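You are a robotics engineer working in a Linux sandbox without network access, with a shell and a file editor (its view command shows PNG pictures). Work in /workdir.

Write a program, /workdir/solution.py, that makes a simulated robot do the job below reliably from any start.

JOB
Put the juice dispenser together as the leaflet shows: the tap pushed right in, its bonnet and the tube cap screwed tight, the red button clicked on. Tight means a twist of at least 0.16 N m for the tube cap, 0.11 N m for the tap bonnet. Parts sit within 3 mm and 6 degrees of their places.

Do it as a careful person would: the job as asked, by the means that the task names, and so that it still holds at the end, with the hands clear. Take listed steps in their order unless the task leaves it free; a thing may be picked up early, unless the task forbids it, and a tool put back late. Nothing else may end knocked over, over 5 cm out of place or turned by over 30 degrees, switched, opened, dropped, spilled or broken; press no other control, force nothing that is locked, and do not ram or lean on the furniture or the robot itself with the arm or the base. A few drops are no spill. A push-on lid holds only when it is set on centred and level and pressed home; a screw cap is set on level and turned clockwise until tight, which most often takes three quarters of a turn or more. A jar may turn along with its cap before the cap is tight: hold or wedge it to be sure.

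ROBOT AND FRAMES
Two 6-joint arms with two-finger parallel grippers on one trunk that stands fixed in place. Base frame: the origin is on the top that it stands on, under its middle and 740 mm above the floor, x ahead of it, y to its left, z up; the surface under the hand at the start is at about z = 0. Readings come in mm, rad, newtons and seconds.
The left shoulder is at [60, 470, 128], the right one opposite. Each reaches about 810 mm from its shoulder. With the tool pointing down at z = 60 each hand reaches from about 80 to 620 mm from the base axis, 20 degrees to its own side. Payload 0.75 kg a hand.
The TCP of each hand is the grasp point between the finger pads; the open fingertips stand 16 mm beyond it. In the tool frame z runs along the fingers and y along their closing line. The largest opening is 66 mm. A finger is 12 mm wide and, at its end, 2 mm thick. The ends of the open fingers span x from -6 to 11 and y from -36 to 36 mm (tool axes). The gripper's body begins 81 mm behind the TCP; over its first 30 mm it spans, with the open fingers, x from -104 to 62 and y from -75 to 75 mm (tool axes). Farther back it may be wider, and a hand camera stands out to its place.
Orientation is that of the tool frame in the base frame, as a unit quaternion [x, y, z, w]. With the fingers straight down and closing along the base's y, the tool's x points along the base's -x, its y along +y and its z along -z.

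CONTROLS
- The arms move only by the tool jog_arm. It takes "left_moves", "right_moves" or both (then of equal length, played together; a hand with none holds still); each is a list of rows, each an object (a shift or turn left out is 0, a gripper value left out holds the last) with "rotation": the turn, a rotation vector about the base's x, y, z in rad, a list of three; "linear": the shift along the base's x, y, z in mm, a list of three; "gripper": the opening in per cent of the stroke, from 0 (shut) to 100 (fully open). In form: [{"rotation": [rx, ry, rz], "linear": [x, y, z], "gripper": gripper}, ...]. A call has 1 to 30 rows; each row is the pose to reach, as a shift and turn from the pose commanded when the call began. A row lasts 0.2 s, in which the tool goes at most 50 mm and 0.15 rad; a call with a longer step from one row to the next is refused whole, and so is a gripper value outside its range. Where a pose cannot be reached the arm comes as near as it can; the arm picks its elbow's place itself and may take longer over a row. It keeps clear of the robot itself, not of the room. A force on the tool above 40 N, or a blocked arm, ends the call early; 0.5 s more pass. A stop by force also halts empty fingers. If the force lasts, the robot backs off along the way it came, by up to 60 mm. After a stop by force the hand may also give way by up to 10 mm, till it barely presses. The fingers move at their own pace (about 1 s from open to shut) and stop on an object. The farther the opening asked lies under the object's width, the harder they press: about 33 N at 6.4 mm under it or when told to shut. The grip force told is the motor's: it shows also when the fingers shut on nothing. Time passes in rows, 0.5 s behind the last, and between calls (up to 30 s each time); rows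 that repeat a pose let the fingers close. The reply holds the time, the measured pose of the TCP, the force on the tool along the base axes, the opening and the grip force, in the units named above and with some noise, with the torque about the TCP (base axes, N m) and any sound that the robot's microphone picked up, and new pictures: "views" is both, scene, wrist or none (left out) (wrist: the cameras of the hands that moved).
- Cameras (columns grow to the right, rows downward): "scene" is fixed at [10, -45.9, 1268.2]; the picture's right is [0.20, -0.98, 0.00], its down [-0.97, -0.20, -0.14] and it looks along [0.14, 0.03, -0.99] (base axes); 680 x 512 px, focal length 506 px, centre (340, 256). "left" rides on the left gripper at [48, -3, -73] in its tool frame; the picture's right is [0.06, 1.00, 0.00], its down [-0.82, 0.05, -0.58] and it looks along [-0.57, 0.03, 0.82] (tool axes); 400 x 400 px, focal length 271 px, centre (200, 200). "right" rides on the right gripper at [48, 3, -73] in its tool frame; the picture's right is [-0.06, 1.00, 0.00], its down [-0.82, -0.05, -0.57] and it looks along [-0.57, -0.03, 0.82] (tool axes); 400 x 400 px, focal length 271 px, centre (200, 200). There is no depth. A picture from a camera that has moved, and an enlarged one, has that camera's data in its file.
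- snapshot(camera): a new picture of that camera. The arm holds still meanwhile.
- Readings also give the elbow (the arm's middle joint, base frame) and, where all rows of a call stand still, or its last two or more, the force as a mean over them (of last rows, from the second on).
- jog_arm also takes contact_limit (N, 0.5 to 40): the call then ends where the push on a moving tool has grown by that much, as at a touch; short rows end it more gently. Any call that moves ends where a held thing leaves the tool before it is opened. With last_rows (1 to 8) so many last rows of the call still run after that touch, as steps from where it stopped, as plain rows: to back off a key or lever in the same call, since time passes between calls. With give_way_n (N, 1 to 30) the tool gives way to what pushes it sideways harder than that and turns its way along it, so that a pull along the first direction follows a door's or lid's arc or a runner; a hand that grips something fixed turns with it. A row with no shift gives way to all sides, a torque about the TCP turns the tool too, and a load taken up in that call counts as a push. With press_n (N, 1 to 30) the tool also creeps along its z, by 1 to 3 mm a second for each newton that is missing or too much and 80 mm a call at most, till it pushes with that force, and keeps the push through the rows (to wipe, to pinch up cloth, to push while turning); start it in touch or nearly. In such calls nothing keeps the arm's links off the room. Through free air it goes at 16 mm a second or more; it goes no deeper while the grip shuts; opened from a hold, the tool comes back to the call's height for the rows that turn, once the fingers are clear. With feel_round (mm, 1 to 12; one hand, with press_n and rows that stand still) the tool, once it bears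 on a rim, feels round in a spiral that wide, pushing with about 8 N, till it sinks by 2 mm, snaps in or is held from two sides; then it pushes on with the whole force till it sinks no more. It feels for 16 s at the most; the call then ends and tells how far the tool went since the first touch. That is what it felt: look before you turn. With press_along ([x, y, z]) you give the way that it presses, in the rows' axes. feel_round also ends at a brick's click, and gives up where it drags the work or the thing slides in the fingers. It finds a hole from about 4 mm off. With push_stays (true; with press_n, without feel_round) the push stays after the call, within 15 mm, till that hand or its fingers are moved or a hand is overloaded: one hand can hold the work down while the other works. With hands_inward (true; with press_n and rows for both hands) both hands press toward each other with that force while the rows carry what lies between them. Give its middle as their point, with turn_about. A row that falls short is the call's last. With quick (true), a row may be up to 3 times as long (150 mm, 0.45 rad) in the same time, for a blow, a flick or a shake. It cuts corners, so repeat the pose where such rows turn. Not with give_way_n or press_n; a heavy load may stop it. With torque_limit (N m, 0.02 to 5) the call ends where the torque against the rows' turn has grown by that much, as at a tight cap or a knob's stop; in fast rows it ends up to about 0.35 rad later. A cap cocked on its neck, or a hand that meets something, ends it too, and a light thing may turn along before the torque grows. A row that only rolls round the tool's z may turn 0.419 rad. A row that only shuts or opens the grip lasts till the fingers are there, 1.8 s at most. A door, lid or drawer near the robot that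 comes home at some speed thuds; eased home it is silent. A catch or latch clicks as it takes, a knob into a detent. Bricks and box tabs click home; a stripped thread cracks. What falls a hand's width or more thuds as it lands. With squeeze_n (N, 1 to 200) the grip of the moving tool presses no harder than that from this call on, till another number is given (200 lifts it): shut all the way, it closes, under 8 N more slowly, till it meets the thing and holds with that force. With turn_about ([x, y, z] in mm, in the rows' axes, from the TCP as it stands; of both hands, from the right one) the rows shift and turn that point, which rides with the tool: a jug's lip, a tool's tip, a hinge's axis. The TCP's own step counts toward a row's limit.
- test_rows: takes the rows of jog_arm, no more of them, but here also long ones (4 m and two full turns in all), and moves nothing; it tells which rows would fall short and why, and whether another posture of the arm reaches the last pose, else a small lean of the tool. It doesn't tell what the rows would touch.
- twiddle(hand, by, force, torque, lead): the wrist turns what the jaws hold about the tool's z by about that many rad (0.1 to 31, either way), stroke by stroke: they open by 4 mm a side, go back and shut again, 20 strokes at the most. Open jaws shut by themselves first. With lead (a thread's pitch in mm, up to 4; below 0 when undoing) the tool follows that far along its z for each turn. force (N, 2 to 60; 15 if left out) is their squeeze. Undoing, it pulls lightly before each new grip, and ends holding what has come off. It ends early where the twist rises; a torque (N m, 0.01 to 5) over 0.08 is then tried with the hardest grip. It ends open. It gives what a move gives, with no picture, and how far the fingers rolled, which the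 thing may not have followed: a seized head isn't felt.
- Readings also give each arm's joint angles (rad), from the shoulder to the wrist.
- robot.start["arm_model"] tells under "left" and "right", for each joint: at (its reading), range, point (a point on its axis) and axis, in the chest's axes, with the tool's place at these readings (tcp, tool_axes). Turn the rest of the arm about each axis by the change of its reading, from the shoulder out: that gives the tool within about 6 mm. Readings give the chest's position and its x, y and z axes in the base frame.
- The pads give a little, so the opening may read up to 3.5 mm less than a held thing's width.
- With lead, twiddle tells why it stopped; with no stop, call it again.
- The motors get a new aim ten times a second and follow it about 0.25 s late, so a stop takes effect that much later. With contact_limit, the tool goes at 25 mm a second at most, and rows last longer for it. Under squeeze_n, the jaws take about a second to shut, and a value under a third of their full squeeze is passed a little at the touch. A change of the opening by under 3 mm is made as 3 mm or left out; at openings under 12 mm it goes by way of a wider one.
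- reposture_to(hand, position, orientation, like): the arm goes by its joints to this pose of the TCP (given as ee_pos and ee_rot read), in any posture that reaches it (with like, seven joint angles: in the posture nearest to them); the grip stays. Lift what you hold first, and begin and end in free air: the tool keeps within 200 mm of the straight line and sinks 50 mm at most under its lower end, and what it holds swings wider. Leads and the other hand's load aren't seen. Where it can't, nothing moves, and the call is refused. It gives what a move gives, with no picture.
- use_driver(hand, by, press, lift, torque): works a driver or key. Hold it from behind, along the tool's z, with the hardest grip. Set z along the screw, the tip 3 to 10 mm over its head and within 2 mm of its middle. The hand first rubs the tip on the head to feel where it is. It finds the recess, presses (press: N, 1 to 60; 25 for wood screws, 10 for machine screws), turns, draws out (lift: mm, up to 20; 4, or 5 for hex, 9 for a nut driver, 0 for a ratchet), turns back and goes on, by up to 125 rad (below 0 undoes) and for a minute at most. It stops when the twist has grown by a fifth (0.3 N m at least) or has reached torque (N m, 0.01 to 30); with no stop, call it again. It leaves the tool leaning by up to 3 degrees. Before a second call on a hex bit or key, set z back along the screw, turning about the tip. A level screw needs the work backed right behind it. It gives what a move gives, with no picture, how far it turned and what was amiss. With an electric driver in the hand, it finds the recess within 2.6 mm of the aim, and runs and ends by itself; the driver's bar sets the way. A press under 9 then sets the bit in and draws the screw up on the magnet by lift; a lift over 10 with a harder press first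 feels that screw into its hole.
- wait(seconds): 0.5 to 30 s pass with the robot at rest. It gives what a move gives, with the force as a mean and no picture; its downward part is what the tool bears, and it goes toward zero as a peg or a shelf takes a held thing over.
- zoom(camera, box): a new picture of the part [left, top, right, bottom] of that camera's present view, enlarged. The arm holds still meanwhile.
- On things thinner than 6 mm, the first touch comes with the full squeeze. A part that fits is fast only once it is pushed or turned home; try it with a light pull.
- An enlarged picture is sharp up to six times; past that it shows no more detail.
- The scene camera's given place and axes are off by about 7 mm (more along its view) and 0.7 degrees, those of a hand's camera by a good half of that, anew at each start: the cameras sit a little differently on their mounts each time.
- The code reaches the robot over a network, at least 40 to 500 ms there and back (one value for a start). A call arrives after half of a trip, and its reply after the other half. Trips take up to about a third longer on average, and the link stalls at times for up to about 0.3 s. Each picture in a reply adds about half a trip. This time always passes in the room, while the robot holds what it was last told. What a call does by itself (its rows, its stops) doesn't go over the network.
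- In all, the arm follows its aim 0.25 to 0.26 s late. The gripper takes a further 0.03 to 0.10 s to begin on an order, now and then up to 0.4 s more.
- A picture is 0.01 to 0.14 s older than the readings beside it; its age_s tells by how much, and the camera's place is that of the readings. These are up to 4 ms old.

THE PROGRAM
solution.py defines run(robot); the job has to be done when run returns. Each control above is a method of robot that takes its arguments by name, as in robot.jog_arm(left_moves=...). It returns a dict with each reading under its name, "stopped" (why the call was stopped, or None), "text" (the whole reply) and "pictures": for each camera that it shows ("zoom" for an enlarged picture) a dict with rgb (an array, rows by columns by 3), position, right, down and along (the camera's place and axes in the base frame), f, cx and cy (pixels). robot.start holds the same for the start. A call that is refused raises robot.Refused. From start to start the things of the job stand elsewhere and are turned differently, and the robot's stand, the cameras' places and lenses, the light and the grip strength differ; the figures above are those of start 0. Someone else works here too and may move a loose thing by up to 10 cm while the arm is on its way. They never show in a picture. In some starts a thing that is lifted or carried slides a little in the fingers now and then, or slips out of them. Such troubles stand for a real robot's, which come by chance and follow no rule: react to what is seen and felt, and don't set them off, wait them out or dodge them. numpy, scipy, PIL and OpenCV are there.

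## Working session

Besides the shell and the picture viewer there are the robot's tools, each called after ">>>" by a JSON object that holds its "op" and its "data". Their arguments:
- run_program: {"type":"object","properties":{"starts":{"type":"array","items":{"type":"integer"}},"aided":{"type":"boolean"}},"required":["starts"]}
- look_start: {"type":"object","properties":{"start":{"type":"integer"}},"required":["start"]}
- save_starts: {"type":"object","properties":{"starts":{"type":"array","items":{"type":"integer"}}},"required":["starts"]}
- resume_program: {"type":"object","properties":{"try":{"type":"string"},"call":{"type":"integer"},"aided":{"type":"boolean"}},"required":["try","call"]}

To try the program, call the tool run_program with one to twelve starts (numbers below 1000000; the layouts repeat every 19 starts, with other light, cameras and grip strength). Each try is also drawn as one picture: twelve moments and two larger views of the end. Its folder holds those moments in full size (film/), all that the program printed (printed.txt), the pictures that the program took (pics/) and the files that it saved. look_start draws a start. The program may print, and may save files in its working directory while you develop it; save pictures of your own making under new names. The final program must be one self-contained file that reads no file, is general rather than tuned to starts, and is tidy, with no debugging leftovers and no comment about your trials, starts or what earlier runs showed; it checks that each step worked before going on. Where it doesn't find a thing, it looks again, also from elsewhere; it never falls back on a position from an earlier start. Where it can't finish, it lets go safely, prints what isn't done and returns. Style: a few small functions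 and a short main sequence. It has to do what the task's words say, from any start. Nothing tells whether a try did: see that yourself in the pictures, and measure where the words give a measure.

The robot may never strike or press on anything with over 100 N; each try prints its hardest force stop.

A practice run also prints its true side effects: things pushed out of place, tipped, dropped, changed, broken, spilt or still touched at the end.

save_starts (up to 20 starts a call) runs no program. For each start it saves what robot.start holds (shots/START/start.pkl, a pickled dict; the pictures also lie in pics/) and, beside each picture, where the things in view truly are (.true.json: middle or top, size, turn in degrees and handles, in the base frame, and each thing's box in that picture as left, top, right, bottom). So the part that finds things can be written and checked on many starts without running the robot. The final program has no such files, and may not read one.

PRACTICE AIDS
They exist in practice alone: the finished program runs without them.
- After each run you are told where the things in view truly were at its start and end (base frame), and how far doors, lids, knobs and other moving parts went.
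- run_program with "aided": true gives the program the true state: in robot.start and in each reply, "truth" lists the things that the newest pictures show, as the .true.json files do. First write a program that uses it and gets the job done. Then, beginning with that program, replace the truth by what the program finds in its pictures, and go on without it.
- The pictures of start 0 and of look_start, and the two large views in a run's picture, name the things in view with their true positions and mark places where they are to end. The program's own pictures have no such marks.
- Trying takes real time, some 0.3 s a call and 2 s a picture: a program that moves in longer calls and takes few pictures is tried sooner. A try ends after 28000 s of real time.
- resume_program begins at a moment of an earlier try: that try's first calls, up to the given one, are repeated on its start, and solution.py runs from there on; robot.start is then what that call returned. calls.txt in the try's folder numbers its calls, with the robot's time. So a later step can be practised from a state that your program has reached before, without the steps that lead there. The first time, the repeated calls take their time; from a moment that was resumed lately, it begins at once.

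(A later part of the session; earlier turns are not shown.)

```bash
cd /workdir; cat src/d_robot.py src/b_parts.py
```

```text
# ---------------------------------------------------------------- the arms

FULL_GAP = 66.0
# Cross-sections of a finger: z, lowest x, highest x, inner and outer face beyond the half gap.
FINGER = np.array([(16, -3, 9, 0, 2), (8, -6, 12, 0.5, 5), (0, -8, 14, 1, 8), (-10, -12, 16, 2, 11), (-20, -15, 19, 2.5, 15),
                   (-30, -19, 23, 3, 20), (-40, -23, 27, 4, 25), (-52, -28, 35, 5, 28), (-62, -28, 33, 6, 28),
                   (-72, -20, 25, 6, 28)])
# Spheres (x, y, z, radius) that stand for the gripper's body and its cameras.
GRIPPER = np.array([(x, y, z, 10) for x in (-10, 14) for y in range(-68, 69, 17) for z in (-88, -98)]
                   + [(35, 0, -90, 8), (53, 0, -90, 17), (-50, 0, -128, 15), (-8, 0, -122, 36), (-8, 0, -160, 38), (0, 0, -200, 42)]
                   + [(x, y, z, 19) for x, z in ((-97, -119), (-80, -124)) for y in (-12, 12)], float)
COARSE = np.r_[0:8 * len(FINGER):7, -len(GRIPPER) - 14:0]
# The room around its own base that an arm keeps out of.
ARM_BASE = [Tube(116, -128, -44), Tube(55, -128, 50)]
# Errors that are not steered against, in free air and where the work itself guides the tool.
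PLAY, GUIDED = np.repeat([0.1, 0.008], 3), np.repeat([1, 0.025], 3)
# How far each joint trails its command: by friction, and by more friction and sag for each mm of the hand's lever.
FRICTION = np.radians([0.08, 0.05, 0.08, 0.23, 0.25, 0.12])
LOADED_FRICTION = np.radians([0, 0.00145, 0.0011, 0, 0, 0])
SAG = np.radians([0, 0.0023, 0.0017, 0.0046, 0.002, 0])


def lags(side, q):
    """The sag of each joint, and half the dead band that friction leaves between its command and its reading."""
    frames = chain(side, q)
    hand = (frames[4] + frames[6])[..., :3, 3] / 2
    levers = np.stack([np.cross(frames[j][..., :3, axis], hand - frames[j][..., :3, 3])[..., Z] * (-side if axis == Z else 1)
                       for j, axis in enumerate(AXES)], -1)
    return SAG * levers, FRICTION + LOADED_FRICTION * np.abs(levers)


def finger_corners(gap, side, grow=0.0):
    """Corners of one finger in the tool frame, four for each cross-section."""
    return np.array([[(x, side * (gap / 2 + y), z + grow) for x in (x0 - grow, x1 + grow) for y in (y0 - grow, y1 + grow)]
                     for z, x0, x1, y0, y1 in FINGER])


class Arm:
    """One arm. Its methods take true poses and make up for calibration errors and joint friction."""

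    def __init__(self, cell, name, side):
        self.cell, self.name, self.side = cell, name, side
        self.held, self.grip, self.way_out, self.balked = None, None, UP, []
        self.read(cell.robot.start)
        self.bias = np.zeros(3)
        self.command = self.aim(self.q)
        self.lens = View(cell.robot.start['pictures'][name], self)

    def read(self, reply):
        self.reading = shift(*reply[self.name + '_ee_pos'])
        self.reading[:3, :3] = Rotation.from_quat(reply[self.name + '_ee_rot']).as_matrix()
        self.gap, self.force = reply[self.name + '_finger_gap'], np.array(reply[self.name + '_contact_force'])
        self.moment = np.array(reply[self.name + '_moment'])
        exact, told = joints_for(self.side, self.reading), np.delete(reply[self.name + '_joint angles'], 2)
        self.q = exact if np.abs(exact - told).max() < 0.5 else told

    def aim(self, q, ways=0):
        """The command that brings the readings to this posture, with the joints turning in these directions."""
        sag, band = lags(self.side, q)
        return shift(*self.bias) @ chain(self.side, q + sag + ways * band)[-1]

    @property
    def joints(self):
        return self.q + self.cell.survey.offsets(self.side)

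    @property
    def pose(self):
        return chain(self.side, self.joints)[-1]

    @property
    def load(self):
        return self.held and (self.held, self.grip)

    @property
    def grips(self):
        """Whether the fingers still rest on what they took."""
        return self.held and self.gap > max(self.held.handle.width - 6, 1)

    @property
    def point(self):
        """The working point in the tool frame: the origin of what is held, else the TCP."""
        return shift(*self.grip[:3, 3]) if self.held else np.eye(4)

    @property
    def other(self):
        return next(arm for arm in self.cell.arms if arm is not self)

    def spheres(self, q, gap):
        """Centres and radii of spheres that fill the arm, for one posture or many."""
        frames = chain(self.side, q)
        fingers = np.concatenate([finger_corners(gap, side).reshape(-1, 3) for side in (-1, 1)])
        shoulder, elbow, wrist = (frames[j][..., None, :3, 3] for j in (1, 2, 4))
        share = np.linspace(0, 1, 7)[:, None]
        centres = [apply(frames[-1], np.r_[fingers, GRIPPER[:, :3]]),
                   elbow + share * (wrist - elbow), elbow + 0.55 * share * (shoulder - elbow)]
        return np.concatenate(centres, -2), np.r_[np.zeros(len(fingers)), GRIPPER[:, 3], [38] * 7, [48] * 7]

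    def room_beside(self, q, other_q):
        """The room between this arm and the other one, less the margin that the robot insists on."""
        (own, radii), (others, sizes) = self.spheres(q, FULL_GAP), self.other.spheres(other_q, self.other.gap)
        gaps = norm(own[..., COARSE, None, :] - others[..., None, COARSE, :], axis=-1) - radii[COARSE, None] - sizes[COARSE]
        return gaps.min((-1, -2)) - 15

    def rows(self, poses):
        base = self.command
        return [{'linear': (pose[:3, 3] - base[:3, 3]).tolist(), 'rotation': to_vector(pose @ inv(base))[3:].tolist()}
                for pose in poses]

    def jog(self, poses, gap=None):
        """Commands poses as the motors read them; tells whether they were all within reach."""
        poses = [step for a, b in zip([self.command, *poses], poses) for step in between(a, b, 45, 0.14)]
        for first in range(0, len(poses), 30):
            batch = poses[first:first + 30]
            rows = self.rows(batch)
            if gap is not None:
                rows[0]['gripper'] = float(np.clip(100 * gap / FULL_GAP, 0, 100))
            reply = self.cell.call('jog_arm', **{self.name + '_moves': rows})
            if reply.get('stopped') or 'out of reach' in reply['text']:
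                self.command = self.aim(self.q)
                if reply.get('stopped'):
                    raise Trouble(reply['stopped'])
                return False
            self.command = batch[-1]
        return True

    def follow(self, path, pace=35, gap=None):
        """Goes through postures in free air, and learns from how far it ends beside the last one."""
        anchor, ways, poses = self.q, np.zeros(6), []
        for goal in np.array(path) - self.cell.survey.offsets(self.side):
            goal = np.where(np.abs(goal - anchor) > 0.0008, goal, anchor)
            ways = np.where(goal != anchor, np.sign(goal - anchor), ways)
            probe = chain(self.side, np.linspace(anchor, goal, 9))[-1]
            length, angle = np.max([apart(a, b) for a, b in zip(probe, probe[1:])], axis=0) * 8
            count = int(max(length / pace, angle / min(0.1, pace / 150))) + 1
            poses += list(self.aim(np.linspace(anchor, goal, count + 1)[1:], ways))
            anchor = goal
        if self.jog(poses + poses[-1:], gap):
            self.bias += np.clip(0.5 * (chain(self.side, anchor)[-1] - self.reading)[:3, 3], -3, 3)

    def glide(self, goal, pace=12):
        """Moves the tool on a straight line through free air."""
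        path = joints_for(self.side, np.array(between(self.pose, goal, pace, 0.08)))
        if np.isnan(path).any() or np.abs(np.diff(np.r_[[self.joints], path], axis=0)).max() > 1:
            raise Trouble(f'the {self.name} arm cannot go straight to its goal')
        self.follow(path, 1.3 * pace)

    def error(self, goal):
        """The shift and the turn, about the base's axes, that would take the tool's working point to the goal."""
        return np.r_[((goal - self.pose) @ self.point)[:3, 3], to_vector(goal @ inv(self.pose))[3:]]

    def corrected(self, motion):
        """The command with its working point shifted and turned."""
        return nudged(self.command @ self.point, motion) @ inv(self.point)

    def settle(self, goal, tolerance=(0.6, 0.6, 1.5)):
        """Creeps up to a pose, till it is within the tolerances along the base's axes."""
        tolerance = np.r_[tolerance, [0.015] * 3]
        for attempt in range(12):
            error = self.error(goal)
            if (np.abs(error) < tolerance * (1 + attempt / 10)).all():
                break
            if not self.jog([self.corrected(0.8 * (error - error.clip(-PLAY, PLAY)))]):
                break

    def steer(self, goal, way, step, play=PLAY):
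        """Advances the command by a step along the way, and toward the line through the goal."""
        error = self.error(goal)
        error[:3] -= error[:3] @ way * way
        return self.jog([self.corrected(0.7 * (error - error.clip(-play, play)) + np.r_[step * way, 0, 0, 0])])

    def slide(self, goal, way):
        """Advances the command by as much as the goal lies ahead, which presses only lightly on what is in the way."""
        ahead = self.error(goal)[:3] @ way
        for _ in range(int(np.ceil(ahead / 4))):
            self.steer(goal, way, ahead / np.ceil(ahead / 4))

    def push(self, goal, way, force, beyond, play=GUIDED):
        """Presses on along the line through the goal till the force is met, something snaps or the goal is well passed."""
        for _ in range(60):
            missing, strain = force + self.force @ way, apart(self.command, self.reading)[0]
            if missing < 0 or strain > 55 or self.error(goal)[:3] @ way < -beyond or self.cell.snapped:
                break
            if not self.steer(goal, way, np.clip(0.4 * missing, 2.5, 6), play):
                break

    def bear(self, last, goal, force=None):
        """Takes what is gripped from one pose to the next, pressing along the tool if a force is given."""
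        error, axis = self.error(last).reshape(2, 3), goal[:3, Z]
        deeper = error[0] @ axis
        error = 0.5 * (error - np.outer(error @ axis, axis))
        if force:
            error[0] += axis * np.clip(min(0.2 * (force + self.force @ axis), deeper + 9), -2, 2)
        self.jog([self.corrected(error.ravel()) @ inv(last) @ goal] * 3)

    def twist(self):
        """The torque against turning clockwise."""
        return -self.moment @ self.pose[:3, Z]

    def relax(self):
        """Takes the strain off the joints without moving."""
        self.jog(between(self.command, self.aim(self.q), 6, 0.03))

    def set_gap(self, gap):
        self.jog([self.command], gap)


# ---------------------------------------------------------------- the workplace

# What may have become of a grip: how far the thing has slid, how much it has moved besides, and how unlikely that is.
SLIDES = (0, 0.05, 0), (0, 1, 0.03), (3, 2, 0.07), (8, 2, 0.09), (13, 2, 0.1), (18, 2, 0.11)
# How it may have swung between the pads.
PADS = shift(z=10)
SWINGS = PADS @ turn(Y, np.array([-0.7, -0.45, -0.22, 0.22, 0.45, 0.7])) @ inv(PADS)


class Thing:
    """A thing with its pose, its place in the survey, and the thing that it sits in."""

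    def __init__(self, name):
        self.name, self.model, self.handle = name, MODELS[name], HANDLES.get(name)
        self.round = name in HANDLES and len(self.handle.turns) > 2
        self.pose = self.place = self.base = None
        self.lifted = False


class Cell:
    """The robot, what it knows about the things, and ways to look and to move among them."""

    def __init__(self, robot):
        self.robot, self.survey = robot, Survey()
        self.things = {name: Thing(name) for name in MODELS}
        self.things['pole'].pose = self.things['clutter'].pose = np.eye(4)
        self.arms = self.left, self.right = Arm(self, 'left', 1), Arm(self, 'right', -1)
        self.random, self.snapped, self.focus = np.random.default_rng(0), False, None

    def call(self, control, **arguments):
        try:
            reply = getattr(self.robot, control)(**arguments)
        except self.robot.Refused as refusal:
            raise Trouble(f'refused: {refusal}') from None
        for arm in self.arms:
            if arm.name + '_ee_pos' in reply:
                arm.read(reply)
            if arm.held:
                arm.held.pose = arm.pose @ arm.grip
        self.snapped = 'snap' in reply['text'].partition('heard')[2]
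        return reply

    def put(self, thing, pose):
        """Notes a thing's new pose; what sits in it goes along."""
        if thing.round and thing.pose is not None:
            pose = pose @ turn(Z, -heading(inv(thing.pose) @ pose))
        for other in self.things.values():
            if other.base is thing and thing.pose is not None:
                self.put(other, pose @ inv(thing.pose) @ other.pose)
        thing.pose = pose

    def expect(self, thing, pose, covariance):
        """Notes that a thing now rests about there."""
        self.put(thing, pose)
        thing.place = self.survey.add_place(pose, covariance)

    def hand_view(self, arm, point=None, zoom=1):
        """A new picture from the hand with the fingers masked, which may be enlarged about a point."""
        lens, mount = arm.lens, self.survey.mount(arm.lens.stance)
        if zoom == 1:
            view = arm.lens = View(self.call('snapshot', camera=arm.name)['pictures'][arm.name], arm)
        else:
            half = lens.size / 2 / zoom
            middle = np.clip(lens.pixels(apply(inv(arm.pose @ mount), point)), half, lens.size - half)
            box = np.r_[middle - half, middle + half].astype(int).tolist()
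            view = View(self.call('zoom', camera=arm.name, box=box)['pictures']['zoom'], arm)
        for side in -1, 1:
            corners = apply(inv(mount), finger_corners(arm.gap, side, 1.2))
            for a, b in zip(corners[:8], corners[1:]):
                view.cover(np.r_[a, b])
        return view

    def known(self, but=()):
        return [thing for thing in self.things.values() if thing.pose is not None and thing not in but]

    def in_view(self, view, thing, pose):
        """The share of a thing that the view would show at this pose; notes in the view what stands in the way."""
        into = inv(self.survey.camera(view.stance)[0])
        view.blockers = [(other.model, into @ other.pose) for other in self.known(but=[thing, self.things['clutter']])]
        return view.shows(apply(into @ pose, SURFACE[thing.name])).mean()

    def match(self, view, thing, guess, covariance):
        self.in_view(view, thing, np.eye(4))
        return best_fit(view, thing.model, guess, covariance, 0 if thing.round else EXTENT[thing.name],
                        LOOKALIKES.get(thing.name, []))

    def sight(self, view, thing):
        """Measures a resting thing in a view; tells whether it was there."""
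        fit = self.match(view, thing, *self.survey.predict(view.stance, thing.place))
        if fit.score < 0.4 * CLARITY.get(thing.name, 1) or fit.surprise > 6:
            return False
        self.survey.sightings.append((view.stance, thing.place, fit))
        self.survey.solve()
        self.put(thing, self.survey.camera(view.stance)[0] @ fit.pose)
        return True

    def sight_held(self, view, arm):
        """Measures how the held thing sits in the fingers, where it may have slipped; tells whether it was there."""
        mount, carry, clarity = self.survey.mount(view.stance), adjoint(inv(arm.grip) @ PADS), CLARITY.get(arm.held.name, 1)
        play = carry @ np.diag(np.square([1, 0.7, 1, 0.008, 0.05, 0.015])) @ carry.T
        down = -arm.pose[Z, :3] * (1, 0, 1)
        for grips, least in ([arm.grip], 0.35), (SWINGS @ arm.grip, 0.45):
            fits = {self.match(view, arm.held, inv(mount) @ shift(*slid * down) @ grip, play * size ** 2): doubt
                    for grip in grips for slid, size, doubt in SLIDES}
            fit = max(fits, key=lambda fit: fit.score - fits[fit] * clarity)
            if fit.score > least * clarity:
                arm.grip = mount @ fit.pose
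                arm.held.pose = arm.pose @ arm.grip
                return True
        return False

    def clearance(self, arm, q, gap=None, but=(), load=None, padding=0):
        """The least distance from the arm, padded but for the fingers, and from a load (thing, grip) to everything else."""
        gap = arm.gap if gap is None else gap
        centres, radii = arm.spheres(q, gap)
        radii = radii + padding * (radii > 0)
        room = np.min(centres[..., Z] - radii + np.clip(15 + 5 * centres[..., Z], 0, 15) * (radii == 0), axis=-1)
        for places, spare in (centres, 10), (arm.spheres(q - self.survey.offsets(arm.side), gap)[0], 0):
            room = np.minimum(room, np.min((distance(ARM_BASE, shift(*SHOULDER[arm.side]), places) - radii)[..., :-14], -1) + spare)
        if load:
            points = apply(load[1], SURFACE[load[0].name])
            centres = np.concatenate([centres, apply(chain(arm.side, q)[-1], points)], -2)
            radii, but = np.r_[radii, np.zeros(len(points))], [*but, load[0]]
            room = np.minimum(room, np.min(centres[..., -len(points):, Z], axis=-1))
        for thing in self.known(but):
            extent = EXTENT[thing.name] + 120 * norm(thing.pose[:2, Z])
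            near = norm(centres[..., :2] - thing.pose[:2, 3], axis=-1) - radii < extent + 40
            if near.any():
                gaps = np.full(near.shape, 40.0)
                gaps[near] = distance(thing.model, thing.pose, centres[near]) - np.broadcast_to(radii, near.shape)[near]
                room = np.minimum(room, gaps.min(-1))
        return np.minimum(room, arm.room_beside(q, arm.other.joints))

    def waypoints(self, arm, ends):
        """Random postures: above and behind the two ends, between them, and drawn back toward the shoulder."""
        exits = np.repeat(chain(arm.side, ends)[-1], 30, axis=0)
        scatter, back = self.random.uniform(0, (0.6, 1.5), (60, 2)).T[..., None]
        ways = UP + scatter * self.random.normal(size=(60, 3)) - back * exits[:, :3, Z]
        exits[:, :3, 3] += ways * self.random.uniform(15, 90, (60, 1))
        share, back, fold, scatter = self.random.uniform((-0.4, -0.1, -0.5, 0), (1.4, 1, 0.9, 0.8), (400, 4)).T
        nodes = ends[0] + share.clip(0, 1)[:, None] * (ends[1] - ends[0]) + self.random.normal(size=(400, 6)) * scatter[:, None] ** 3
        nodes[:, [1, 2, 4]] += np.c_[-back, fold, back - fold] * np.sqrt(scatter)[:, None]
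        exits = joints_for(arm.side, exits)
        return np.r_[[REST], exits[slack(exits) > 0], nodes.clip(LOWEST, HIGHEST)]

    def route(self, arm, goal, gap, margin):
        """The shortest chain of postures to the goal that keeps the margin, if a random roadmap holds one."""
        ends, load = np.array([arm.joints, goal]), arm.load
        tips, rooms = chain(arm.side, ends)[-1][:, :3, 3], self.clearance(arm, ends, gap, load=load) - 2

        def clear(q):
            needed = rooms + margin / 90 * norm(chain(arm.side, q)[-1][:, None, :3, 3] - tips, axis=2)
            return self.clearance(arm, q, gap, load=load) > np.minimum(needed.min(1), margin)

        def passable(a, b):
            return clear(np.linspace(a, b, int(np.abs(b - a).max() / 0.04) + 2)).all()

        if passable(*ends):
            return [goal]
        nodes = self.waypoints(arm, ends)
        nodes = np.r_[ends, nodes[clear(nodes)][:180]]
        costs, tested = norm((nodes[:, None] - nodes) * (1, 1, 1, 0.7, 0.7, 0.3), axis=2) ** 2 + 0.05, set()
        for _ in range(150):
            before, way = dijkstra(costs, indices=1, return_predecessors=True)[1], [0]
            while way[-1] != 1 and before[0] >= 0:
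                way.append(before[way[-1]])
            edges = list(zip(way, way[1:]))
            for a, b in set(edges) - tested:
                tested |= {(a, b), (b, a)}
                if not passable(nodes[a], nodes[b]):
                    costs[a, b] = costs[b, a] = np.inf
            if all(np.isfinite(costs[edge]) for edge in edges):
                path = []
                while len(way) > 1:
                    way = way[next(k for k in range(len(way) - 1, 0, -1) if k == 1 or passable(nodes[way[0]], nodes[way[k]])):]
                    path.append(nodes[way[0]])
                return path

    def travel(self, arm, goal, gap=None):
        """Takes the arm to a posture, or to a pose, through free air."""
        q = goal if goal.ndim == 1 else joints_for(arm.side, goal)
        if slack(q) < -0.1:
            raise Trouble(f'the {arm.name} arm cannot reach its goal')
        path = next(filter(None, (self.route(arm, q, max(arm.gap, gap or 0), margin) for margin in (22, 16, 12, 8, 8, 5))), None)
        if not path:
            raise Trouble(f'the {arm.name} arm finds no free way')
        arm.way_out = UP
        arm.follow(path, 25 if arm.held else 35, gap=gap)


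# ---------------------------------------------------------------- the parts
# A part's origin is the middle of its foot. The stand's lies under its column and
# the tap's where its two axes cross. The front of stand, tank and tap is their -y.

ALONG_Y = turn(X, -PI / 2)
LEANING = shift(y=-96.5) @ turn(X, -PI / 6)
HEXAGON = [np.array([np.cos(a), 0, np.sin(a)]) for a in np.arange(7) * PI / 3 + PI / 6]
SPIGOT_HEIGHT, TAP_OUT = 20.5, 121.5
MODELS = {
    'stand': [Box((147.5, 235.7, 11.2), shift(y=-44.3), 'top'), Tube(71, 11.2, 112), Tube(71, 112, 147, 67, drawn='top'),
              ring(66.9, 112.3), rectangle(93, 59.1, 11.2, y=-122.1, dark=True)]
    + [Box((21.2, 16.2, 23), shift(x, y, 112)) for x in (-28.9, 28.9) for y in (-37.4, 37.4)]
    + [Box((10.8, 43, 23), shift(x, 0, 112)) for x in (-54.1, 54.1)],
    'pan': [Box((90, 56, 1), drawn=None), rectangle(90.4, 55.7, 15.5), rectangle(84.9, 51.2, 15.5), rectangle(81.1, 45.9, 2)]
    + [Box((90, 2, 14), shift(y=y), None) for y in (-26.7, 26.7)]
    + [Box((2, 56, 14), shift(x=x), None) for x in (-43.7, 43.7)],
    'grid': [Box((80, 46, 21), drawn='top')] + [rectangle(4.2, 35, 21, x, dark=True) for x in range(-32, 33, 8)],
    'block': [Box((95, 56, 21), drawn='top')],
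    'tank': [Tube(65, 0, 120, 62, drawn='top', opaque=False), Tube(65, 0, 3, opaque=False),
             Tube(25.3, 3, 21, 21.1, drawn='top', opaque=False),
             Tube(12.9, -87.3, -63, place=shift(z=SPIGOT_HEIGHT) @ ALONG_Y),
             Line([9.9 * c + (0, -87.4, SPIGOT_HEIGHT) for c in HEXAGON], dark=True)],
    'tap': [Tube(12, -16, 22.5), ring(8.3, 23), Tube(5.8, -32, -16), Tube(9.5, 8, 29, place=ALONG_Y), Tube(12.3, 29, 34, place=ALONG_Y),
            Tube(8, 34, 55, place=ALONG_Y, drawn=None), Line([9.3 * c + (0, 54.5, 0) for c in HEXAGON])]
    + [Line([9.3 * c + (0, y, 0) for y in (35, 54)]) for c in HEXAGON[:6]],
    'plunger': [Tube(6.1, 0, 24), Tube(3.5, 24, 49.4), ring(2.8, 50.2)],
    'bonnet': [Tube(16.2, 0, 15.3), ring(4.3, 16)],
    'button': [Tube(11, 0, 13), Tube(8, 13, 16, drawn='top')],
    'tube': [Tube(20, 0, 120, 18.3)],
    'cap': [Tube(24.15, 0, 15.8)],
    'lid': [Tube(67, 7.8, 10), Tube(45, 0, 18, drawn=None), Tube(20, 18, 28, drawn=None, opaque=False), Tube(12.7, 32.5, 46.2)],
    'holder': [Box((110, 80, 22), drawn='top'), Tube(6.6, 21, 22.05, place=shift(-30, -21), drawn='top'),
               Box((20, 8, 7), shift(-28, 27, 22), None)],
    'leaflet': [Box((420, 4, 306), LEANING @ shift(y=2), None), Box((420, 130, 100), shift(y=31), None),
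                Line(apply(LEANING, np.array([(-210, 0, 200), (-210, 0, 0), (210, 0, 0), (210, 0, 200)])))],
    'pole': [Tube(50, 0, 60), Tube(25, 0, 1300)],
    'clutter': [Box((1600, 1600, 130))],
}
WHOLE_TAP = MODELS['tap'] + [Tube(16.2, 11, 26.3), Tube(11, 32, 45), Tube(8, 45, 48, drawn='top')]
CLARITY = {'tank': 0.45, 'bonnet': 0.75, 'tap': 0.85}
# Moves after which a part looks much as before.
LOOKALIKES = {'grid': [shift(x) for x in (-16, -8, 8, 16)], 'plunger': [shift(z=50) @ turn(X, PI)],
              'tube': [shift(z=120) @ turn(X, PI)]}


def surface_points(model):
    """Points that outline the solid shapes of a model."""
    return np.vstack([apply(s.place, s.edges(np.array([1e3, 0, 0]), 12)[0]) for s in model if s.solid and s.drawn]
                     or [model[1].edges(None, 12)[0]])


SURFACE = {name: surface_points(model) for name, model in MODELS.items()}
EXTENT = {name: norm(points[:, :2], axis=1).max() for name, points in SURFACE.items()}


def dots(width, depth, z, y=0.0, count=4):
    u, v = np.meshgrid(np.linspace(-0.5, 0.5, count), np.linspace(-0.5, 0.5, count))
    return np.c_[width * u.ravel(), depth * v.ravel() + y, np.full(u.size, z)]


def turns(count, share=1.0):
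    return turn(Z, circle(count) * share)


def on_side(radius, length=120):
    """Poses of a cylinder that lies on the table."""
    return turns(36) @ shift(-length / 2, 0, radius) @ turn(Y, PI / 2)


# What is looked for on the table, large things first: in which poses it is tried, and where it shows which colour.
LOOKS = {
    'stand': (turns(90), {'dark': dots(125, 60, 10, -TAP_OUT), 'pale': dots(70, 40, 112)}),
    'leaflet': (turn(Z, np.radians(np.arange(-120, -59))), {'pale': apply(LEANING @ turn(X, PI / 2), dots(400, 80, 0, 50, 6))}),
    'lid': (turns(1), {'dark': dots(12, 12, 46), 'grey': dots(80, 80, 15, count=2)}),
    'block': (turns(24, 0.5), {'blue': dots(82, 44, 21)}),
    'holder': (turns(60), {'wood': dots(96, 66, 22), 'dark': dots(3, 3, 22, -21, 2) + (-30, 0, 0)}),
    'tank': (np.concatenate([turns(48)] + [on_side(65) @ turn(Z, roll) for roll in np.radians(np.linspace(39, -219, 14))]),
             {'dark': dots(12, 10, 26, -77)}),
    'grid': (turns(24, 0.5), {'dark': dots(70, 36, 21)}),
    'pan': (turns(24, 0.5), {'grey': dots(66, 32, 3)}),
    'cap': (turns(1), {'blue': dots(26, 26, 16)}),
    'tube': (np.r_[turns(1), on_side(20)], {'dark': dots(20, 20, 120)}),
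    'tap': (np.concatenate([turns(36) @ shift(z=12.2) @ turn(Y, roll) for roll in (PI / 2, -PI / 2)]),
            {'dark': np.array([(0, 0, -12), (0, 0, 4), (0, 0, 18), (0, 18, 0), (0, 0, -26)]), 'grey': np.array([(0, 43, 0), (0, 50, 0)])}),
    'button': (turns(1), {'red': dots(10, 10, 16)}),
    'bonnet': (turns(1), {'pale': dots(15, 15, 15, count=2)}),
    'plunger': (np.r_[on_side(6.1, 50), shift(z=22) @ on_side(6.1, 50)], {'grey': np.outer([5, 12, 19, 35], UP)}),
}


def from_above(z, tilts, x=2.0):
    """Tool poses that close along y on a point at this height, leaning by the given angles."""
    return np.array([shift(z=z) @ turn(Y, PI + tilt) @ shift(-x, 0, -10) for tilt in tilts])


# A part's width in the fingers, the tool poses that grasp it, and the turns that leave it the same.
Handle = namedtuple('Handle', 'width grasps turns')
TILTS, SLANTS = np.radians([0, 8, -8, 16, -16, 24, -24, 32, -32, 40, -40]), np.radians([50, -50, 62, -62])
TANK_WALL = [side @ shift(y=r) for side in turns(24) for r in (-63.5, 63.5)]
HANDLES = {
    'pan': Handle(56, np.concatenate([shift(x) @ from_above(14.8, TILTS) for x in (0, 20, -20, 32, -32)]), turns(2)),
    'grid': Handle(46, np.concatenate([shift(x) @ from_above(21.3, TILTS) for x in (0, 20, -20, 30, -30)]), turns(2)),
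    'block': Handle(56, np.concatenate([shift(x) @ from_above(15, TILTS) for x in (0, 5, -5)]), turns(2)),
    'tank': Handle(3, np.concatenate([wall @ from_above(102, TILTS) for wall in TANK_WALL]), turns(1)),
    'tap': Handle(55, np.array([shift(z=-4.5) @ turn(Z, tilt) @ turn(Y, side) @ turn(Z, roll) @ shift(-2.5, 0, -9)
                                for tilt in TILTS for side in (PI / 2, -PI / 2) for roll in (PI / 2, -PI / 2)]), turns(1)),
    'plunger': Handle(7, np.r_[from_above(43, TILTS), from_above(43, SLANTS) @ shift(z=-2)], turns(36)),
    'bonnet': Handle(32.6, from_above(9, TILTS, 0), turns(36)),
    'button': Handle(22, from_above(9, TILTS), turns(36)),
    'tube': Handle(40, from_above(104, TILTS), turns(36)),
    'cap': Handle(48.6, from_above(9, TILTS, 0), turns(36)),
    'lid': Handle(25.4, from_above(39.5, TILTS), turns(36)),
}
# These grasps serve only to move the tap and a fallen plunger about on the table, and to stand a fallen tube or tank up.
SPARE_HANDLES = {
    'tap': [Handle(width, np.concatenate([place @ turn(Y, side) @ turn(Z, across) @ half @ from_above(0, TILTS)
                                          for side in (PI / 2, -PI / 2) for half in turns(2)]), turns(1))
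            for width, place, across in ((11.6, shift(z=-25), 0), (18, shift(y=46), PI / 2))],
    'plunger': [Handle(12.2, from_above(12, [PI / 2, -PI / 2]) @ shift(z=-2), turns(36))],
    'tank': [Handle(3, np.concatenate([wall @ from_above(105, np.radians([55, -55])) for wall in TANK_WALL]), turns(1))],
    'tube': [Handle(40, from_above(70, np.radians([35, -35, 45, -45, 55, -55])), turns(36))],
}
```

```bash
cd /workdir/dev; cat ed.py; cat lg; cat sm; cat full.py; cat dbg.py
```

```text
import os; os.chdir('/workdir/src')
def edit(p,*pairs):
    s=open(p).read()
    for a,b in zip(pairs[::2],pairs[1::2]):
        assert s.count(a)==1,(p,a,s.count(a)); s=s.replace(a,b)
    open(p,'w').write(s)
def swap(p,start,end,new):
    s=open(p).read(); a=s.index(start); b=s.index(end,a+1) if end else len(s); open(p,'w').write(s[:a]+new+s[b:])
#!/bin/bash
# lg RUN from to [all]
f=$(ls -d /workdir/runs/*$1* | tail -1)/log.txt
awk -v a="$2" -v b="$3" '$0~a{p=1} p&&$0~b&&n>0{exit} p{n++;print}' $f | { if [ -n "$4" ]; then cat; else grep -v "^   \. " | grep -v "withdraw"; fi; } | sed 's/  */ /g; s/\[ /[/g; s/ real [0-9]*//' | cut -c1-200
#!/bin/bash
# sm RUNPREFIX : one-screen summary
for d in /workdir/runs/$1*; do echo "## $(basename $d) $(grep ^END $d/log.txt)"
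awk '/=== STEP/{s=$3} /XXXX/{sub(/\[.*/,"");print "  s" s, $0} /< enter False/{print "  s" s " enter False"} /STOP: [^N]/{print "  s" s, substr($0,1,110)} /Error/{print} /heard/&&!/snap/{sub(/.*heard/,"");print "  s" s " heard" substr($0,1,40)}' $d/log.txt | uniq -c | cut -c6-150 | head -${2:-12}; done
import sys; sys.path.insert(0,'/workdir/dev')
from dbg import *
def run(robot):
    S.keep=True; drive(robot,patience=8)
import sys,pickle,time,os,traceback; sys.path.insert(0,'/workdir/dev')
import numpy as np, cv2, sol
from sol import *
np.set_printoptions(precision=1,suppress=True,linewidth=220)
NAMES={'dispenser stand':'stand','drip pan':'pan','drip grid':'grid','cooling block':'block','juice tank':'tank','tap body':'tap','valve plunger':'plunger','ice tube':'tube','tank lid':'lid','tap bonnet':'bonnet','tap button':'button','tube cap':'cap','tap holder':'holder','leaflet':'leaflet'}
class S: keep=False; calls=0; n=0; truth={}; log=None; t0=time.time(); cell=None; quiet=0; depth=0; t=0; step=0; last=''
def log(*a):
    if S.log is None: S.log=open('log.txt','a')
    print(*a,file=S.log,flush=True)
def tpose(t):
    n=NAMES[t['name']]; M=shift(*t['centre'])@turn(Z,np.radians(t['yaw']))
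    if n=='tap': return M@(turn(Z,-PI/2)@turn(Y,PI/2) if t['tilt']>45 else np.eye(4))@shift(0,-22,4.3)
    M[2,3]=t['foot_top_z'][0] if t['tilt']<1 else t['centre'][2]-t['size'][2]/2
    return M@shift(y={'stand':44.3,'tank':11.3}.get(n,0))
def note(reply):
    for t in reply.get('truth') or []:
        if t['name'] in NAMES: S.truth[NAMES[t['name']]]=t
def vec(M):
    v=to_vector(M); return np.r_[v[:3],np.degrees(v[3:])]
def overlay(view,model,pose,text='',scale=1.5):
    im=cv2.resize(((view.rgb/255.)**.7*255).astype(np.uint8),None,fx=scale,fy=scale,interpolation=cv2.INTER_CUBIC)
    own,pts,uv,n,_=view.project(model,pose,5)
    for u,v in (uv+.5)*scale-.5: cv2.circle(im,(int(round(u*8)),int(round(v*8))),7,(0,255,0),-1,cv2.LINE_AA,3)
    cv2.putText(im,text,(3,16),0,.55,(255,0,255),1,cv2.LINE_AA); return im
def dump(im,name=''):
    os.makedirs('fit',exist_ok=True); cv2.imwrite('fit/%03d_%s.jpg'%(S.n,name),im[...,::-1],[1,85]); S.n+=1
def wrap(cls,name,after):
    f=getattr(cls,name)
    def g(*a,**k):
        r=f(*a,**k)
        try: after(r,*a,**k)
        except Exception: log('HookError',traceback.format_exc()[-300:])
        return r
    setattr(cls,name,g)
def on_call(r,cell,control,**k):
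    S.calls+=1; note(r); S.cell=cell; S.t=r.get('time_s',S.t)
    extra=' / '.join(l for l in r['text'].split('\n') if l.strip() and not l.startswith(('left_','right_','chest','time_s','truth','pictures')) and 'joints allow a turn' not in l and not l.startswith('stops so far'))
    if control in('snapshot','zoom'): log('   . #%d'%S.calls,control,k['camera']); return
    arms=[a for a in cell.arms if a.name+'_moves' in k or k.get('hand')==a.name] or cell.arms
    for a in arms:
        rows=k.get(a.name+'_moves',[])
        log('   . #%d t%.0f'%(S.calls,S.t),control[:4],a.name[0],len(rows),'g%.0f'%(rows[0]['gripper']*.66) if rows and 'gripper' in rows[0] else '',a.pose[:3,3],'F',a.force.round(),'M',a.moment.tolist(),'gap',a.gap,'lead %.0f'%apart(a.command,a.reading)[0],{x:y for x,y in k.items() if 'moves' not in x} or '')
    if r.get('stopped') or extra: log('  !! #%d'%S.calls,'STOP:',r.get('stopped'),'|',extra[:400])
def report(kind,ok,cell,view,thing,fit,guess):
    W=cell.survey.camera(view.stance)[0]@fit.pose; e=''
    if thing.name in S.truth:
        Tp=tpose(S.truth[thing.name]); e='vs truth %s'%(vec(inv(Tp)@W) if not thing.round else np.r_[W[:3,3]-Tp[:3,3],np.degrees(W[:2,2]),S.truth[thing.name]['tilt']])
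    log('  fit %d %s %s %s %s score %.2f n %d sur %.1f moved'%(S.n,kind,'ok' if ok else 'FAIL','lr'[view.stance.side<0],thing.name,fit.score,fit.count,getattr(fit,'surprise',-1)),vec(inv(guess)@fit.pose),e)
    if S.keep:
        os.makedirs('fit',exist_ok=True); pickle.dump(dict(name=thing.name,rgb=view.rgb,f=view.f,centre=view.centre,mask=view.mask.astype(bool),blockers=[(next((n for n in MODELS if MODELS[n] is m),'tap'),p) for m,p in view.blockers],guess=guess,cov=S.fits[0][2],pose=fit.pose,camera=cell.survey.camera(view.stance)[0],truth=S.truth.get(thing.name),held=kind=='held'),open('fit/p%03d_%s.pkl'%(S.n,thing.name),'wb'))
    dump(overlay(view,thing.model,fit.pose,'%d %s %s %.2f'%(S.n,kind,thing.name,fit.score),1.5),thing.name)
def trace(mod,name):
    f=getattr(mod,name)
    def g(*a,**k):
        log('%s> %s'%('-'*S.depth,name),*[x.name for x in a if hasattr(x,'name')],'#%d t%.0f real %.0f'%(S.calls,S.t,time.time()-S.t0)); S.depth+=1
        try: r=f(*a,**k)
        except Trouble as e:
            if S.last is not e: log('XXXX',name,'raised:',e,[fr.name for fr in traceback.extract_tb(e.__traceback__) if fr.name!='g'][:8]); S.last=e
            raise
        finally: S.depth-=1
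        if isinstance(r,(bool,np.bool_)): log('%s< %s'%('-'*S.depth,name),r)
        return r
    setattr(mod,name,g)
def truth(cell,*names):
    for n in names:
        if n in S.truth:
            t=S.truth[n]; par=SEATS[n].parent if n in SEATS else None
            log('  TRUTH',n,t['centre'],'yaw',t['yaw'],'tilt',t['tilt'],t['foot_top_z'],'in seat',vec(inv(tpose(S.truth[par])@SEATS[n].place)@tpose(t)) if par in S.truth else '')
def checkpoint(cell,name):
    robot,cell.robot=cell.robot,None
    for a in cell.arms: a.lens.maps=None; a.lens.blockers=[]
    pickle.dump((cell,S.calls,S.truth),open(name+'.pkl','wb')); cell.robot=robot
    log('CHECKPOINT',name,'call',S.calls)
def restore(robot,path):
    cell,S.calls,S.truth=pickle.load(open('/workdir/runs/'+path+'.pkl','rb')); cell.robot=robot; S.cell=cell
    for t in cell.things.values():
        new=Thing(t.name); new.__dict__.update({k:v for k,v in t.__dict__.items() if k not in('model','handle')}); t.__dict__.update(new.__dict__)
    return cell
def install():
    wrap(Cell,'call',on_call); S.fits=[]
    wrap(Cell,'match',lambda fit,cell,view,thing,guess,cov: S.fits.append((fit,guess,cov)))
    sight,held=Cell.sight,Cell.sight_held
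    wrap(Arm,'follow',lambda r,a,path,*x,**k: log('   . follow err',(chain(a.side,np.array(path[-1]))[-1]-a.pose)[:3,3],'bias',a.bias))
    st=Arm.settle
    def settle(a,goal,*x):
        n=S.calls; st(a,goal,*x); log('   . settle',S.calls-n,a.error(goal)*(1,1,1,57.3,57.3,57.3))
    Arm.settle=settle
    def s1(cell,view,thing,*a,**k):
        S.fits=[]; ok=sight(cell,view,thing,*a,**k)
        if S.fits: report('rest',ok,cell,view,thing,*S.fits[-1][:2])
        return ok
    def s2(cell,view,arm,*a,**k):
        S.fits=[]; ok=held(cell,view,arm,*a,**k)
        if S.fits: report('held',ok,cell,view,arm.held,max(zip(S.fits,sol.SLIDES*7),key=lambda f:f[0][0].score-f[1][2]*CLARITY.get(arm.held.name,1))[0][0],S.fits[0][1]); log('        ',[round(f[0].score,2) for f in S.fits])
        return ok
    Cell.sight,Cell.sight_held=s1,s2
    def on_line(r,cell,arm,*a):
        t=arm.held; par=SEATS[t.name].parent
        if t.name in WATCHED and t.name in S.truth:
            tip=shift(y=55*(t.name=='tap')); log('  line_up',t.name,vec(inv(cell.things[par].pose@SEATS[t.name].place@tip)@t.pose@tip),'true',vec(inv(tpose(S.truth[par])@SEATS[t.name].place@tip)@tpose(S.truth[t.name])@tip))
    wrap(sol,'line_up',on_line)
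    def on_search(r,cell,views,things,*a):
        for t in things:
            if t.pose is None: log('  search',t.name,'MISSING'); continue
            e=t.pose[:3,3]-tpose(S.truth[t.name])[:3,3] if t.name in S.truth else ''
            log('  search',t.name,t.pose[:3,3],'yaw %.0f'%np.degrees(heading(t.pose)),'err',e)
    wrap(sol,'search',on_search)
    wrap(sol,'is_seated',lambda r,cell,arm,thing,h: (log('  misfit',np.array(sol.misfit(cell,thing,h))*(1,1,57.3,57.3)),truth(cell,thing.name)))
    for n in S.TRACE.split():
        if hasattr(sol,n): trace(sol,n)
S.TRACE='look_around station_views search find calibrate pick release put_down move move_aside fetch enter insert is_seated lay_by brace withdraw drag straddle regrip leave tighten wedge recover fit push_home let_go right_tube'
def drive(robot,resume=None,stop=99,patience=2):
    rec=sol.recover; S.troubles=0
    def recover(cell):
        S.troubles+=1
        if S.troubles>patience: raise Trouble('x')
        rec(cell)
    sol.recover=recover
    install(); note(robot.start); first=getattr(S,"first",0)
    if resume:
        cell=restore(robot,resume); first=int(resume.split('ck')[-1]); sol.Cell=lambda r: setattr(sol,'Cell',Cell) or cell
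        if first>=0: sol.look_around=lambda c: None
    def stepper(k,text,action):
        def act(cell,thing):
            if S.step<=k and S.depth==0: checkpoint(cell,'ck%d'%k); S.step=k+1
            log('=== STEP',k,text,'#%d t%.0f real %.0f'%(S.calls,S.t,time.time()-S.t0))
            return action(cell,thing)
        return act
    sol.STEPS=[(t,stepper(k,t,a),n) for k,(t,a,n) in enumerate(sol.STEPS)][first:stop]
    try: sol.run(robot)
    except Exception: log(traceback.format_exc()); print('CRASH',traceback.format_exc()[-300:]); return
    if S.cell: checkpoint(S.cell,'ck%d'%min(stop,first+len(sol.STEPS)))
    log('END #%d t%.0f real %.0f'%(S.calls,S.t,time.time()-S.t0))
def peek(cell,tag,*names):
    note(cell.robot.snapshot(camera='scene')); S.calls+=1; log('  PEEK',tag); truth(cell,*names)
def drop_once(name,aside=(3,4)):
    ch=sol.check_hold; done=[]
    def check_hold(cell,view,arm):
        if arm.held.name==name and not done:
            done.append(1); h=arm.held; arm.glide(shift(*aside,-10)@arm.pose); arm.set_gap(arm.gap+10); arm.glide(shift(z=20)@arm.pose); arm.set_gap(0); view=cell.hand_view(arm); log('DROPPED'); truth(cell,name)
        return ch(cell,view,arm)
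    sol.check_hold=check_hold
def more_wedges(n):
    w=sol.wedge
    def wedge(cell,arm,cap,tool):
        for k in range(n):
            r=w(cell,arm,cap,tool); cell.hand_view(arm); log('WEDGE',r,arm.pose[:3,3]); truth(cell,'tube','cap')
            if not r: break
        return r
    sol.wedge=wedge
def topple_once(name):
    ch=sol.check_hold; done=[]
    def check_hold(cell,view,arm):
        if arm.held.name==name and not done:
            done.append(1)
            for a in .45,-.45:
                g=arm.pose@turn(Y,a)
                if slack(joints_for(arm.side,g))>0 and cell.clearance(arm,joints_for(arm.side,g),load=arm.load)>5: arm.glide(g); break
            arm.set_gap(arm.gap+20); arm.glide(shift(z=20)@arm.pose); arm.set_gap(0); view=cell.hand_view(arm); log('DROPPED'); peek(cell,'',name)
        return ch(cell,view,arm)
    sol.check_hold=check_hold
def fresh(robot):
    st=dict(robot.start); st['pictures']={n:robot.snapshot(camera=n)['pictures'][n] for n in('left','right')}
    w=robot.wait(seconds=0.5); st.update({k:v for k,v in w.items() if k.startswith(('left_','right_'))})
    robot.start.update(st); return Cell(robot)
def take_over(robot,first,done,lifted,stop=99,patience=6):
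    fresh(robot); la=sol.look_around
    def look_around(c):
        looks=dict(sol.LOOKS)
        for n in done+list(lifted): del sol.LOOKS[n]
        la(c); sol.LOOKS.clear(); sol.LOOKS.update(looks)
        for n in done:
            t=c.things[n]; t.pose=seat_of(c,t)[0]; expect_seated(c,t); t.base=c.things[SEATS[n].parent]
        for n,at in lifted.items():
            t=c.things[n]; t.lifted=True; t.pose=shift(*at); checkpoint(c,'lost_ck%d'%first); sol.find(c,t)
    sol.look_around=look_around; S.first=first
    drive(robot,stop=stop,patience=patience)
```

```bash
cd /workdir/dev; ./sm 100 20 2>&1 | cut -c1-220 | head -150
```

```text
## 100_start220 END #1592 t2871 real 3197
 9   s1 enter False
 1   s1 XXXX insert raised: the grid does not go in 
 9   s1 enter False
 1   s1 XXXX insert raised: the grid does not go in 
## 100_start221 END #1254 t2272 real 2645
 1   s5 XXXX fit raised: the tap does not sit in its place 
 1   s11 XXXX pick raised: the cap is not where it was 
## 100_start222 END #1560 t3394 real 3656
 1   s4 XXXX pick raised: the tank is not where it was 
 1   s10 enter False
 2   s13 XXXX right_tube raised: the tube is not where it was 
## 100_start223 END #1168 t2029 real 2487
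## 100_start224 END #1826 t3918 real 4063
 1   s0 XXXX fit raised: the pan does not sit in its place 
 9   s1 enter False
 1   s1 XXXX insert raised: the grid does not go in 
 9   s1 enter False
 1   s1 XXXX insert raised: the grid does not go in 
## 100_start225 END #1113 t2082 real 2488
 1   s6 XXXX pick raised: the plunger is not where it was 
## 100_start226 END #1802 t3076 real 3389
 1   s0 XXXX pick raised: the cap is not where it was 
 1   s0 XXXX fit raised: the pan does not sit in its place 
 2   s13 XXXX right_tube raised: the tube is not where it was 
## 100_start227 END #1141 t2491 real 2627
 1   s0 XXXX fit raised: the pan does not sit in its place 
 1   s1 enter False
 1   s6 heard: thud
 1   s6 XXXX insert raised: the plunger is not properly in the hand 
 9   s6 enter False
 1   s6 XXXX insert raised: the plunger does not go in 
 1   s6 XXXX pick raised: the plunger is not where it was 
 1   s6 heard: thud
## 100_start228 END #875 t1621 real 1912
 1   s1   !! #214 STOP: stopped in row 1 (left hand): the force on the tool passed its limit at 46 N (the readings are
 1   s1 XXXX pick raised: stopped in row 1 (left hand): the force on the tool passed its limit at 46 N (the readings are from after the stop); th
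 1   s1   !! #244 STOP: stopped in row 1 (left hand): the force on the tool passed its limit at 50 N (the readings are
 1   s1 XXXX pick raised: stopped in row 1 (left hand): the force on the tool passed its limit at 50 N (the readings are from after the stop); th
 1   s1   !! #273 STOP: stopped in row 4 (left hand): the force on the tool passed its limit at 46 N (the readings are
 1   s1 XXXX pick raised: stopped in row 4 (left hand): the force on the tool passed its limit at 46 N (the readings are from after the stop); th
 1   s1   !! #302 STOP: stopped in row 4 (left hand): the force on the tool passed its limit at 41 N (the readings are
 1   s1 XXXX pick raised: stopped in row 4 (left hand): the force on the tool passed its limit at 41 N (the readings are from after the stop); th
 1   s4 XXXX pick raised: the tank is not where it was 
 1   s6 XXXX pick raised: the plunger is not where it was 
 9   s6 enter False
 1   s6 XXXX insert raised: the right arm cannot go straight to its goal 
 2   s6 XXXX put_down raised: the right arm cannot reach its goal 
 1   s6 XXXX recover raised: x 
 1   s6 XXXX put_down raised: the right arm cannot reach its goal 
 1   s6 heard: thud, thud
## 100_start229 END #1215 t2149 real 2596
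 1   s0 XXXX drag raised: the stand is not where it was 
 1   s11 enter False
## 100_start231 END #1054 t2272 real 2639
 1   s0 XXXX pick raised: the pan is not where it was 
## 100_start232 END #1792 t3682 real 3857
 1   s0 XXXX fit raised: the pan does not sit in its place 
 1   s7   !! #779 STOP: stopped in row 5 (right hand): the held thing left the tool; the commanded pose is now the mea
 1   s7 XXXX pick raised: stopped in row 5 (right hand): the held thing left the tool; the commanded pose is now the measured one 
```

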